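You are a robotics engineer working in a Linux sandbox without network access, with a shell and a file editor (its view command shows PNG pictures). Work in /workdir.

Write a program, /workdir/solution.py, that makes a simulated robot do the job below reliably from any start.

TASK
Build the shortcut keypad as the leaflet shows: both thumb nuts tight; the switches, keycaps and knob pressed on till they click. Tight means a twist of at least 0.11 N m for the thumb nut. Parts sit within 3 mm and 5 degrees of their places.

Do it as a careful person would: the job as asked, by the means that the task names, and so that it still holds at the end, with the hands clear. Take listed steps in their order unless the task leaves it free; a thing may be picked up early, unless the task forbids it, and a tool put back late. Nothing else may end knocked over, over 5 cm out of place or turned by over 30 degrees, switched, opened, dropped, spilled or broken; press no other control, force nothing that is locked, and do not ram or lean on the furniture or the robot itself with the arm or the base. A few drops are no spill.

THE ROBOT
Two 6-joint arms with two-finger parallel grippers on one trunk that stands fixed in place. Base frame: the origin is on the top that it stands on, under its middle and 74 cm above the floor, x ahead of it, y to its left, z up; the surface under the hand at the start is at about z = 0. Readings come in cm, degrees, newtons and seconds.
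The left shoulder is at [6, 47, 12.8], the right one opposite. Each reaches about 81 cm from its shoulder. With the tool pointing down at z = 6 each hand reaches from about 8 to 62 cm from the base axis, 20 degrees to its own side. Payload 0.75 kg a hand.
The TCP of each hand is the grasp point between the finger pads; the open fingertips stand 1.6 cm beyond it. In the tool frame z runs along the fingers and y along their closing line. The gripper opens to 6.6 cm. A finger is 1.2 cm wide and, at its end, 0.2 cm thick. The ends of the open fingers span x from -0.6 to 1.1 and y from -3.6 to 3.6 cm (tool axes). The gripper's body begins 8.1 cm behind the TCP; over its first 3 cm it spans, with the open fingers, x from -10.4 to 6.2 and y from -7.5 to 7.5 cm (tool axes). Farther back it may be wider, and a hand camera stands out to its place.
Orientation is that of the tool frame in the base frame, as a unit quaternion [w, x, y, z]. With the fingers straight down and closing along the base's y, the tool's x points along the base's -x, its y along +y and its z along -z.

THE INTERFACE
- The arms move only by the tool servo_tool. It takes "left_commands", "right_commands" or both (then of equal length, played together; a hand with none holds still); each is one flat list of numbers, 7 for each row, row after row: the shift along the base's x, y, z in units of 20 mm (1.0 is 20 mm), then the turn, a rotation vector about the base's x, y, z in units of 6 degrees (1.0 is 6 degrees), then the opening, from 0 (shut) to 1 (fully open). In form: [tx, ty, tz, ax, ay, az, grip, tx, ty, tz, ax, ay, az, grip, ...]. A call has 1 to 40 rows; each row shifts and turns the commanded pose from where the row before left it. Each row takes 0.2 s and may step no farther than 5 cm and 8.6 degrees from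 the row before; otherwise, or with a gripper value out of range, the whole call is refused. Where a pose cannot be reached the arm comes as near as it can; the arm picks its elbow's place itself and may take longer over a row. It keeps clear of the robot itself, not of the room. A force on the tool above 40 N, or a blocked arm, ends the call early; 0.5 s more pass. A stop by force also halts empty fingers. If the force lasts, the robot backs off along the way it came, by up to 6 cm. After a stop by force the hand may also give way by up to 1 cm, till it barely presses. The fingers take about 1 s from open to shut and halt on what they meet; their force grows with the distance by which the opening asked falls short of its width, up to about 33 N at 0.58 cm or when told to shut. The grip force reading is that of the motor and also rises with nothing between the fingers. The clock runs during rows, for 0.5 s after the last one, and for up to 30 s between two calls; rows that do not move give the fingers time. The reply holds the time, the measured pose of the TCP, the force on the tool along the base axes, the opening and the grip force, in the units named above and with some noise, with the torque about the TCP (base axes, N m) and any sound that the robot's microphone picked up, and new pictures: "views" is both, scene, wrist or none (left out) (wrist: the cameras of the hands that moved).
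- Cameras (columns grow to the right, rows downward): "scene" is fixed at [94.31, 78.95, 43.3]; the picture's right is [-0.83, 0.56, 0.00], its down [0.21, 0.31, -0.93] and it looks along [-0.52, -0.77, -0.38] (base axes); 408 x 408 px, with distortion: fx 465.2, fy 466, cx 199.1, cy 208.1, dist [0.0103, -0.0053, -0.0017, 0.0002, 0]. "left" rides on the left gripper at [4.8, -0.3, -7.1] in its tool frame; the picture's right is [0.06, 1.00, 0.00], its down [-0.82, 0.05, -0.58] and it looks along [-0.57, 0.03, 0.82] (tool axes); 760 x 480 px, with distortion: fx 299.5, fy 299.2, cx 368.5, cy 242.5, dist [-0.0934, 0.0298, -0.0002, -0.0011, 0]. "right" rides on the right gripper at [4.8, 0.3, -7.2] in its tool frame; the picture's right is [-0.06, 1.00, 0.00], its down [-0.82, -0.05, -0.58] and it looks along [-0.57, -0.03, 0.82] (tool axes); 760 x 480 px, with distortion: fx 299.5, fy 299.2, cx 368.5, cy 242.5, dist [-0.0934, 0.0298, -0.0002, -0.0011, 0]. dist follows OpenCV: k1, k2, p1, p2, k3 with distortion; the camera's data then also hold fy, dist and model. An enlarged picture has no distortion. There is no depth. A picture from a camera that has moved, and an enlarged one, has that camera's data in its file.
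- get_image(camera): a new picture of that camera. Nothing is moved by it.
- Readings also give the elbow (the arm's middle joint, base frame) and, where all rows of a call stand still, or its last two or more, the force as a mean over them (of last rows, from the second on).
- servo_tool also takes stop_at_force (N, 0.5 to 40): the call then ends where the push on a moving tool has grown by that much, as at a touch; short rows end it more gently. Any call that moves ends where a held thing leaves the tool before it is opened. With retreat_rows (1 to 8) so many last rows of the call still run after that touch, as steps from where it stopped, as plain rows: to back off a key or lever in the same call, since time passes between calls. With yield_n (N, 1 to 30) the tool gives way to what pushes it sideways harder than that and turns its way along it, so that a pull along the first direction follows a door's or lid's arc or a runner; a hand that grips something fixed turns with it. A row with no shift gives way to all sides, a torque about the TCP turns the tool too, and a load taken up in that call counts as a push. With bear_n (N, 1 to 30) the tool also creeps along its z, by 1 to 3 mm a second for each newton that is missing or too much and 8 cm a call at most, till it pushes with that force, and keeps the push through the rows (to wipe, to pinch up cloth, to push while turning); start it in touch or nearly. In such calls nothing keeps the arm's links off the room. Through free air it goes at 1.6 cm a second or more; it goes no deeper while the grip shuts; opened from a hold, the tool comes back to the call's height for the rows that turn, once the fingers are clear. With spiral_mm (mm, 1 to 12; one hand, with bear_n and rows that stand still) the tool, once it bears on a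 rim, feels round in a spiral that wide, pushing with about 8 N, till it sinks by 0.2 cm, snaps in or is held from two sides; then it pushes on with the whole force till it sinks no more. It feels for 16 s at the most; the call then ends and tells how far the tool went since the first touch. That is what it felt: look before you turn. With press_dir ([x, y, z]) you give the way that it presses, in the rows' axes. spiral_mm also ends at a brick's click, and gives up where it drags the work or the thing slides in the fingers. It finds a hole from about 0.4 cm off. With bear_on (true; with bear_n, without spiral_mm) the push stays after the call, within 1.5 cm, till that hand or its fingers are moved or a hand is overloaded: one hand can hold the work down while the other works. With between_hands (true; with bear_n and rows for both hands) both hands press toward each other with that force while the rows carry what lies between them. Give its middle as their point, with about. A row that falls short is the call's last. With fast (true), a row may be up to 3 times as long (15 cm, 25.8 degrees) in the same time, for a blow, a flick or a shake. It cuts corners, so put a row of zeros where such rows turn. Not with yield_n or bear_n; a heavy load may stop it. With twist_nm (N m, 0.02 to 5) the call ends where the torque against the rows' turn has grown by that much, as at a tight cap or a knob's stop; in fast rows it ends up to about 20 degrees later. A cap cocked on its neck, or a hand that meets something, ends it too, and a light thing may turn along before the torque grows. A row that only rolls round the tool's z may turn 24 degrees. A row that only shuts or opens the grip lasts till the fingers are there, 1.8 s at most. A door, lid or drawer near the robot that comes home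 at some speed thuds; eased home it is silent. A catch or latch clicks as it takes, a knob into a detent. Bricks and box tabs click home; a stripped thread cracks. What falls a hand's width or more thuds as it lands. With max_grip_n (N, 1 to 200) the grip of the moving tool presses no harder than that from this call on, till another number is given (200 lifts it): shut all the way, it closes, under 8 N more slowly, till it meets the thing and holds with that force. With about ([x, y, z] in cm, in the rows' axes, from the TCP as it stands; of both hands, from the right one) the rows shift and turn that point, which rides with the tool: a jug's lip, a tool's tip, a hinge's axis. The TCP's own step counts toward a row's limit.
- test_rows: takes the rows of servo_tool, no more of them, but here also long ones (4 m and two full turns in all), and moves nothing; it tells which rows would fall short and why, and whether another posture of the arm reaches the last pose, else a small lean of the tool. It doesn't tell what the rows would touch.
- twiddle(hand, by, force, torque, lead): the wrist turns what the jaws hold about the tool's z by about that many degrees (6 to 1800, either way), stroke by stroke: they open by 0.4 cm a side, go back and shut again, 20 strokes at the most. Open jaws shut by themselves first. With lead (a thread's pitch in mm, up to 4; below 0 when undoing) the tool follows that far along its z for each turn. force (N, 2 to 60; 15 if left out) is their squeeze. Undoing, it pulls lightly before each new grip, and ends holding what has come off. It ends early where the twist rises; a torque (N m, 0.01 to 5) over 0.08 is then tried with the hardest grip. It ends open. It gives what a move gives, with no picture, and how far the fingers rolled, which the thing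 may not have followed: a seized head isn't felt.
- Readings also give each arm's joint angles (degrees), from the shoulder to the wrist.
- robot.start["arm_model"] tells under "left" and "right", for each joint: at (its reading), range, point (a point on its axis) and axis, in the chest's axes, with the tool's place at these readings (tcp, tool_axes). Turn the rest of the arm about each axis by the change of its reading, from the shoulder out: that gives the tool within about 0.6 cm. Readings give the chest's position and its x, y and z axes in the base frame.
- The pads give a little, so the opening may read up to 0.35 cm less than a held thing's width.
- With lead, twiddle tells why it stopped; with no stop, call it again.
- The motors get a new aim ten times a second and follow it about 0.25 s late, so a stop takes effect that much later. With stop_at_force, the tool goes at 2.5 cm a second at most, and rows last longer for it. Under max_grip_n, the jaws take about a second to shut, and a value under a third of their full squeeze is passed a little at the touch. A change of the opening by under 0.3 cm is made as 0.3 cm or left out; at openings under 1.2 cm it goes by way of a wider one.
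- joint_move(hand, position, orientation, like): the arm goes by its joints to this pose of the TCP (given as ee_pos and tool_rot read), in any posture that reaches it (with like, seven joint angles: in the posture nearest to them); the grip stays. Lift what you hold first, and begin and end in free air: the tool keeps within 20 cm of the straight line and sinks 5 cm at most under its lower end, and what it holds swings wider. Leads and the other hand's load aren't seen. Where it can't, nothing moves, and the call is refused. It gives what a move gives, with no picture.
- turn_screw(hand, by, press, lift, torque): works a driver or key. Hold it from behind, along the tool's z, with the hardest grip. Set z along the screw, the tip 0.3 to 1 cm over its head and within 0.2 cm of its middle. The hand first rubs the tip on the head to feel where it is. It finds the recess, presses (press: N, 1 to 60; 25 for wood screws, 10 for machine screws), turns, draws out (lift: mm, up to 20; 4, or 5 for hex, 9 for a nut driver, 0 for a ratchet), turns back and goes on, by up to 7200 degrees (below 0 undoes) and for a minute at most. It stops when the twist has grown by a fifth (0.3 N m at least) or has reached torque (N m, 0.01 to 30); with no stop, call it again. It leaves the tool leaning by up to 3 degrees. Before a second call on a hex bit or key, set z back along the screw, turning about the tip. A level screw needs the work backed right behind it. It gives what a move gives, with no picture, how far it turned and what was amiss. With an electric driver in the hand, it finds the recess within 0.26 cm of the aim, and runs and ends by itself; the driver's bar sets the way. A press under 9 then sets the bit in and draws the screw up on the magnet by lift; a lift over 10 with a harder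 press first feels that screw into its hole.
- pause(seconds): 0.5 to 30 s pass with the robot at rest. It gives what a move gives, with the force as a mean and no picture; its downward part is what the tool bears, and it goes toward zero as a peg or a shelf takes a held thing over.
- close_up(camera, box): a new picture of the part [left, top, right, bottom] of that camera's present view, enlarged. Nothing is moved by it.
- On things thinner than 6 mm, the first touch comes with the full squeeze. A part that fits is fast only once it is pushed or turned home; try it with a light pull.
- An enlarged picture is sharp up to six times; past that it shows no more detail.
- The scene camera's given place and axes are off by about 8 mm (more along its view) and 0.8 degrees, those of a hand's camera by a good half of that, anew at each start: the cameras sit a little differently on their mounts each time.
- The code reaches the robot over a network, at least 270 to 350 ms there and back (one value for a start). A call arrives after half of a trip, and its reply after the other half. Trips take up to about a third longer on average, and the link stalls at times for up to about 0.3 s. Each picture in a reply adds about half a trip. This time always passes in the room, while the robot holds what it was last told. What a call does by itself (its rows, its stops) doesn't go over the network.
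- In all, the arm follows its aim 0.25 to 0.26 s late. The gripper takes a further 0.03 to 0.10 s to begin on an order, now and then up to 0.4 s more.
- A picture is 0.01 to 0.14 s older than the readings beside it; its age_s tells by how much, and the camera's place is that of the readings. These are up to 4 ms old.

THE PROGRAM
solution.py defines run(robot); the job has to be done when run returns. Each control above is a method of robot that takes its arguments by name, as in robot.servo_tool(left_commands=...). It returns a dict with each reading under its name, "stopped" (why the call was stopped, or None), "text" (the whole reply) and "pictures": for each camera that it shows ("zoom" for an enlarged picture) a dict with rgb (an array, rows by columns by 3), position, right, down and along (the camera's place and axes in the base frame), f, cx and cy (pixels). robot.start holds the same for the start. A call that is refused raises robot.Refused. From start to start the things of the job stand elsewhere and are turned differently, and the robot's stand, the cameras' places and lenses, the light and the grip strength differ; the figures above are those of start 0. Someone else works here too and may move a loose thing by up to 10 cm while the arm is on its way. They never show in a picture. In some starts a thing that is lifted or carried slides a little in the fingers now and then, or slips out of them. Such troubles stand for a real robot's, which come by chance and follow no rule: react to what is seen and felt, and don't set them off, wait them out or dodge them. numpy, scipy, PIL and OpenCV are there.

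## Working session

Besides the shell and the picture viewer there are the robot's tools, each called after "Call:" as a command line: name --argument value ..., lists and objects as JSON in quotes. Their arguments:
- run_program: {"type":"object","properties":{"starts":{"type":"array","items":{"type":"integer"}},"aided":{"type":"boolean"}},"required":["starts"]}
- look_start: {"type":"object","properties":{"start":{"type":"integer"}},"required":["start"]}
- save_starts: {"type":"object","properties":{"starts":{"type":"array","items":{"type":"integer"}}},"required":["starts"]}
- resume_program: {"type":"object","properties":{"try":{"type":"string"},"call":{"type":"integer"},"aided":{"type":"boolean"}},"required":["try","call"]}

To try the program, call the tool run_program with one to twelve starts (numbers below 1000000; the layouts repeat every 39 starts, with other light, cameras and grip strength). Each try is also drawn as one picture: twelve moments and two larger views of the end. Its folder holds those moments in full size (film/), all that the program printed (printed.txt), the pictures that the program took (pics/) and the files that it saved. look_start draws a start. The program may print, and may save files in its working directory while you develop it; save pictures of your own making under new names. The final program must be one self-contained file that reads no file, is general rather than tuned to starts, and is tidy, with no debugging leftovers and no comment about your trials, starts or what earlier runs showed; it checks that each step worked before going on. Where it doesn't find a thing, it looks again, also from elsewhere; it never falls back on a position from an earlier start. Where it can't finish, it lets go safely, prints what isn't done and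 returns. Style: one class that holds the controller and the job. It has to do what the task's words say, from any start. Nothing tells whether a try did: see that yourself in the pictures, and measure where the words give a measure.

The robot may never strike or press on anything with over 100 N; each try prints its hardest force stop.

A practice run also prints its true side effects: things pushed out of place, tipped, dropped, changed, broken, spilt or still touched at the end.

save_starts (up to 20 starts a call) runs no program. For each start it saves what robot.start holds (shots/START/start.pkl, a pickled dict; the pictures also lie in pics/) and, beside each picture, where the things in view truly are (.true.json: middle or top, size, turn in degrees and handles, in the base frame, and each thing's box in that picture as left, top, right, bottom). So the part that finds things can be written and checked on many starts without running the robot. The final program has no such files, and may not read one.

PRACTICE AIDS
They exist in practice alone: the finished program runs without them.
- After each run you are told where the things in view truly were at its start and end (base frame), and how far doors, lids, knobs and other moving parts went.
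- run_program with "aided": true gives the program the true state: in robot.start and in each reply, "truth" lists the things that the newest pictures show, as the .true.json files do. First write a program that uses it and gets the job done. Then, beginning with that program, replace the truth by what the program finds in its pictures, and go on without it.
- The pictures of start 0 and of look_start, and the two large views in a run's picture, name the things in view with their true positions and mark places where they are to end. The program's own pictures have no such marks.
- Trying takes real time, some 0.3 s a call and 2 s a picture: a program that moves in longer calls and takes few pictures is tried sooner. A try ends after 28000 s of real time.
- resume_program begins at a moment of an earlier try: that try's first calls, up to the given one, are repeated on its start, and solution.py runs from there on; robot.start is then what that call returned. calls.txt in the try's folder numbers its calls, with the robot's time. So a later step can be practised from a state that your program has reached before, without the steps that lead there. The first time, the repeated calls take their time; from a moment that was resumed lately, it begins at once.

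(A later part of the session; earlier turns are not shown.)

View /workdir/dev/m.png

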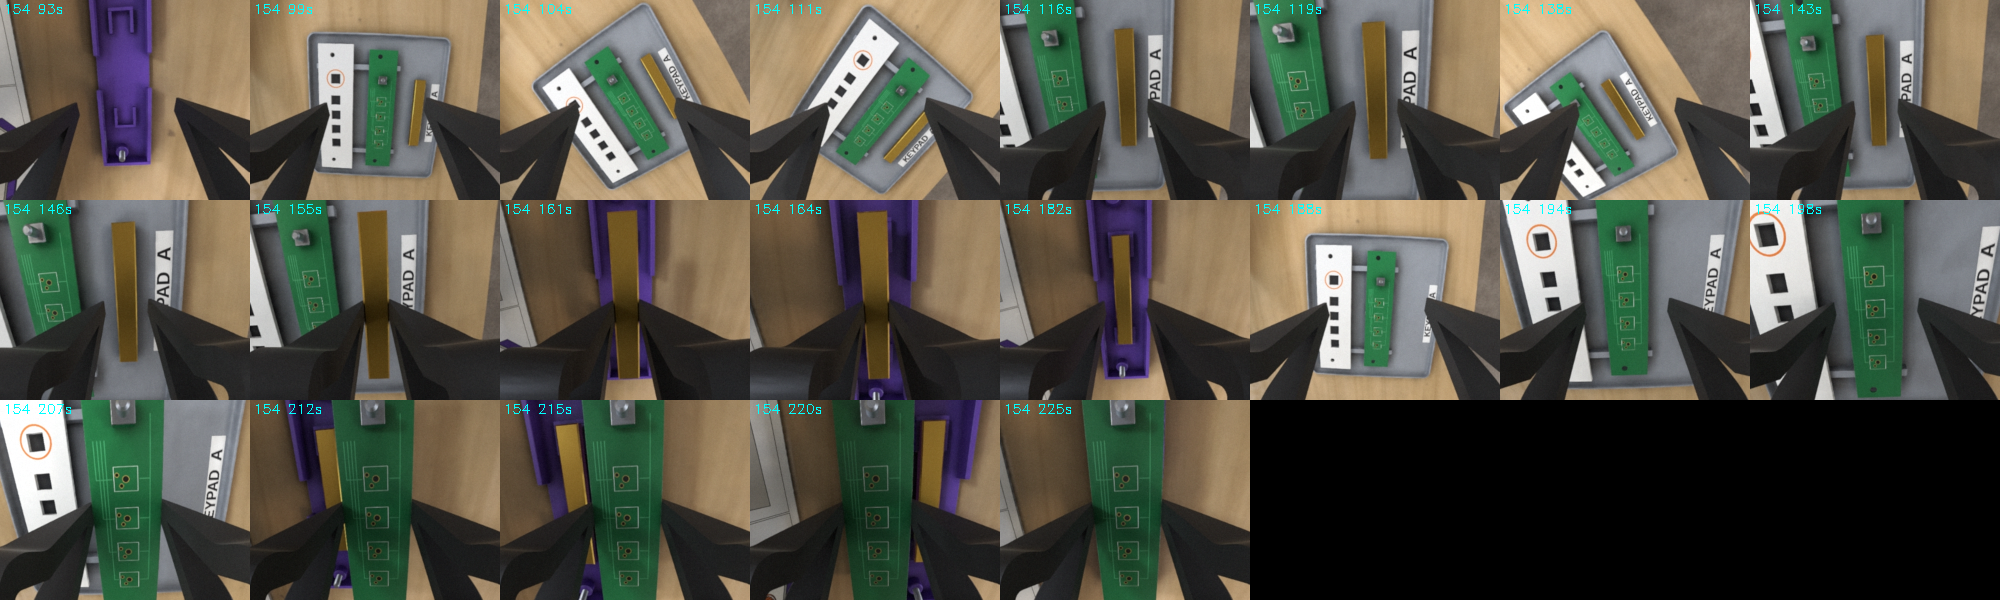

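View /workdir/dev/m2.png

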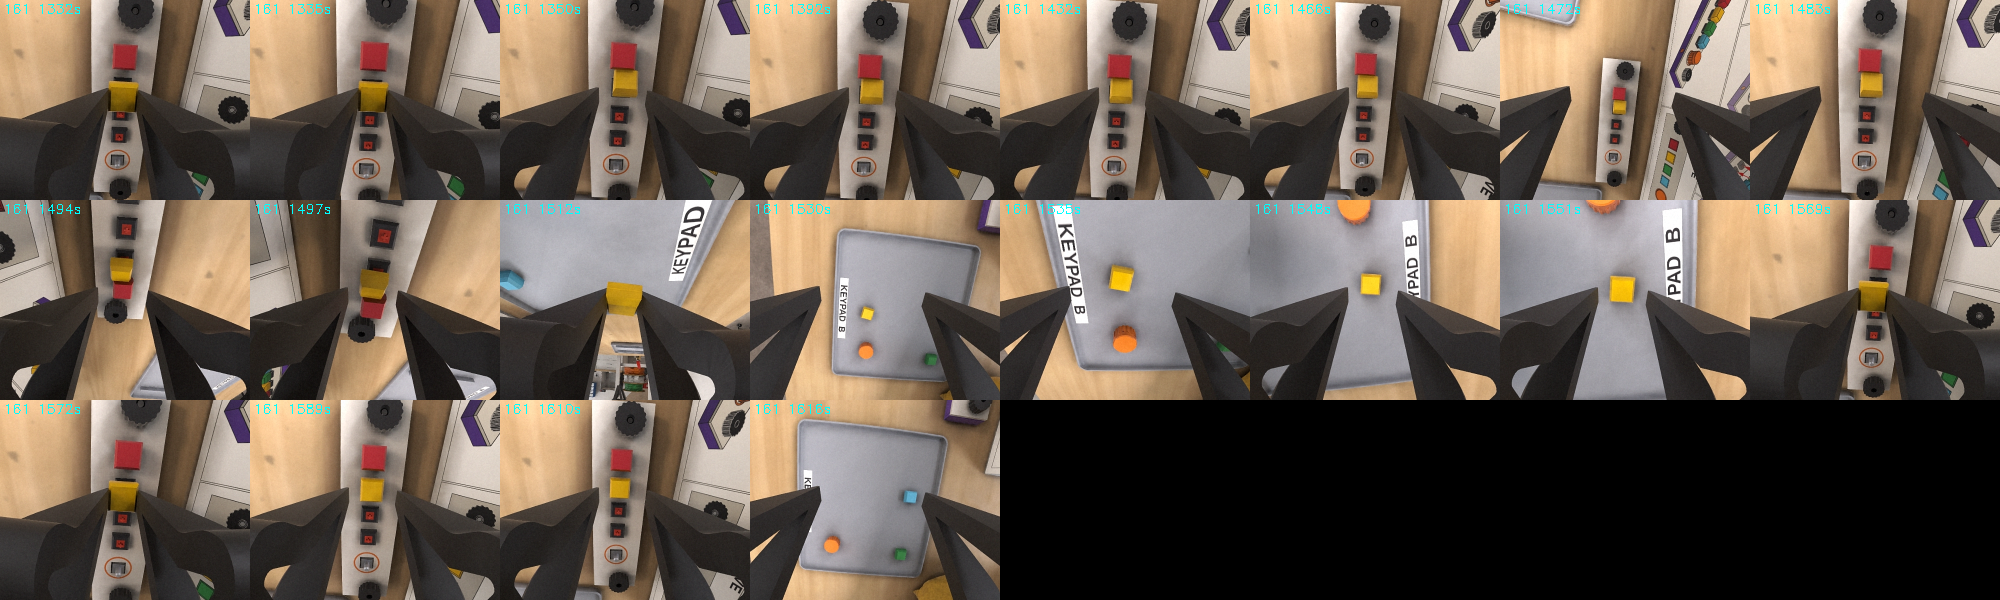

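View /workdir/dev/m3.png

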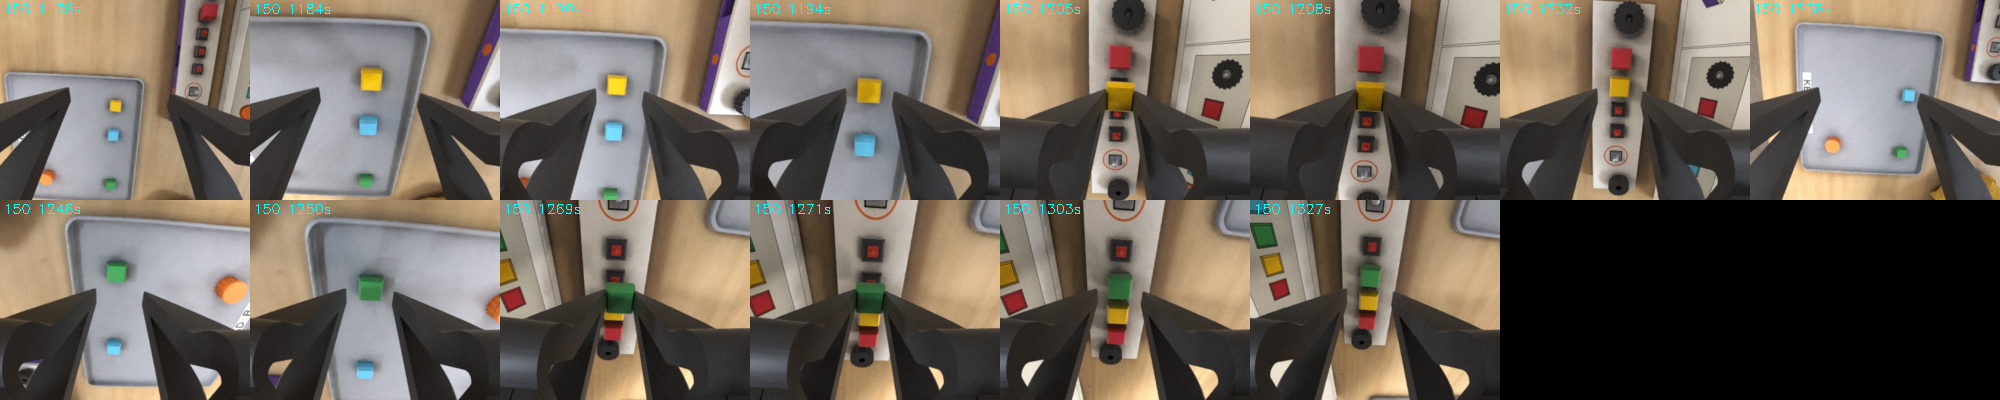

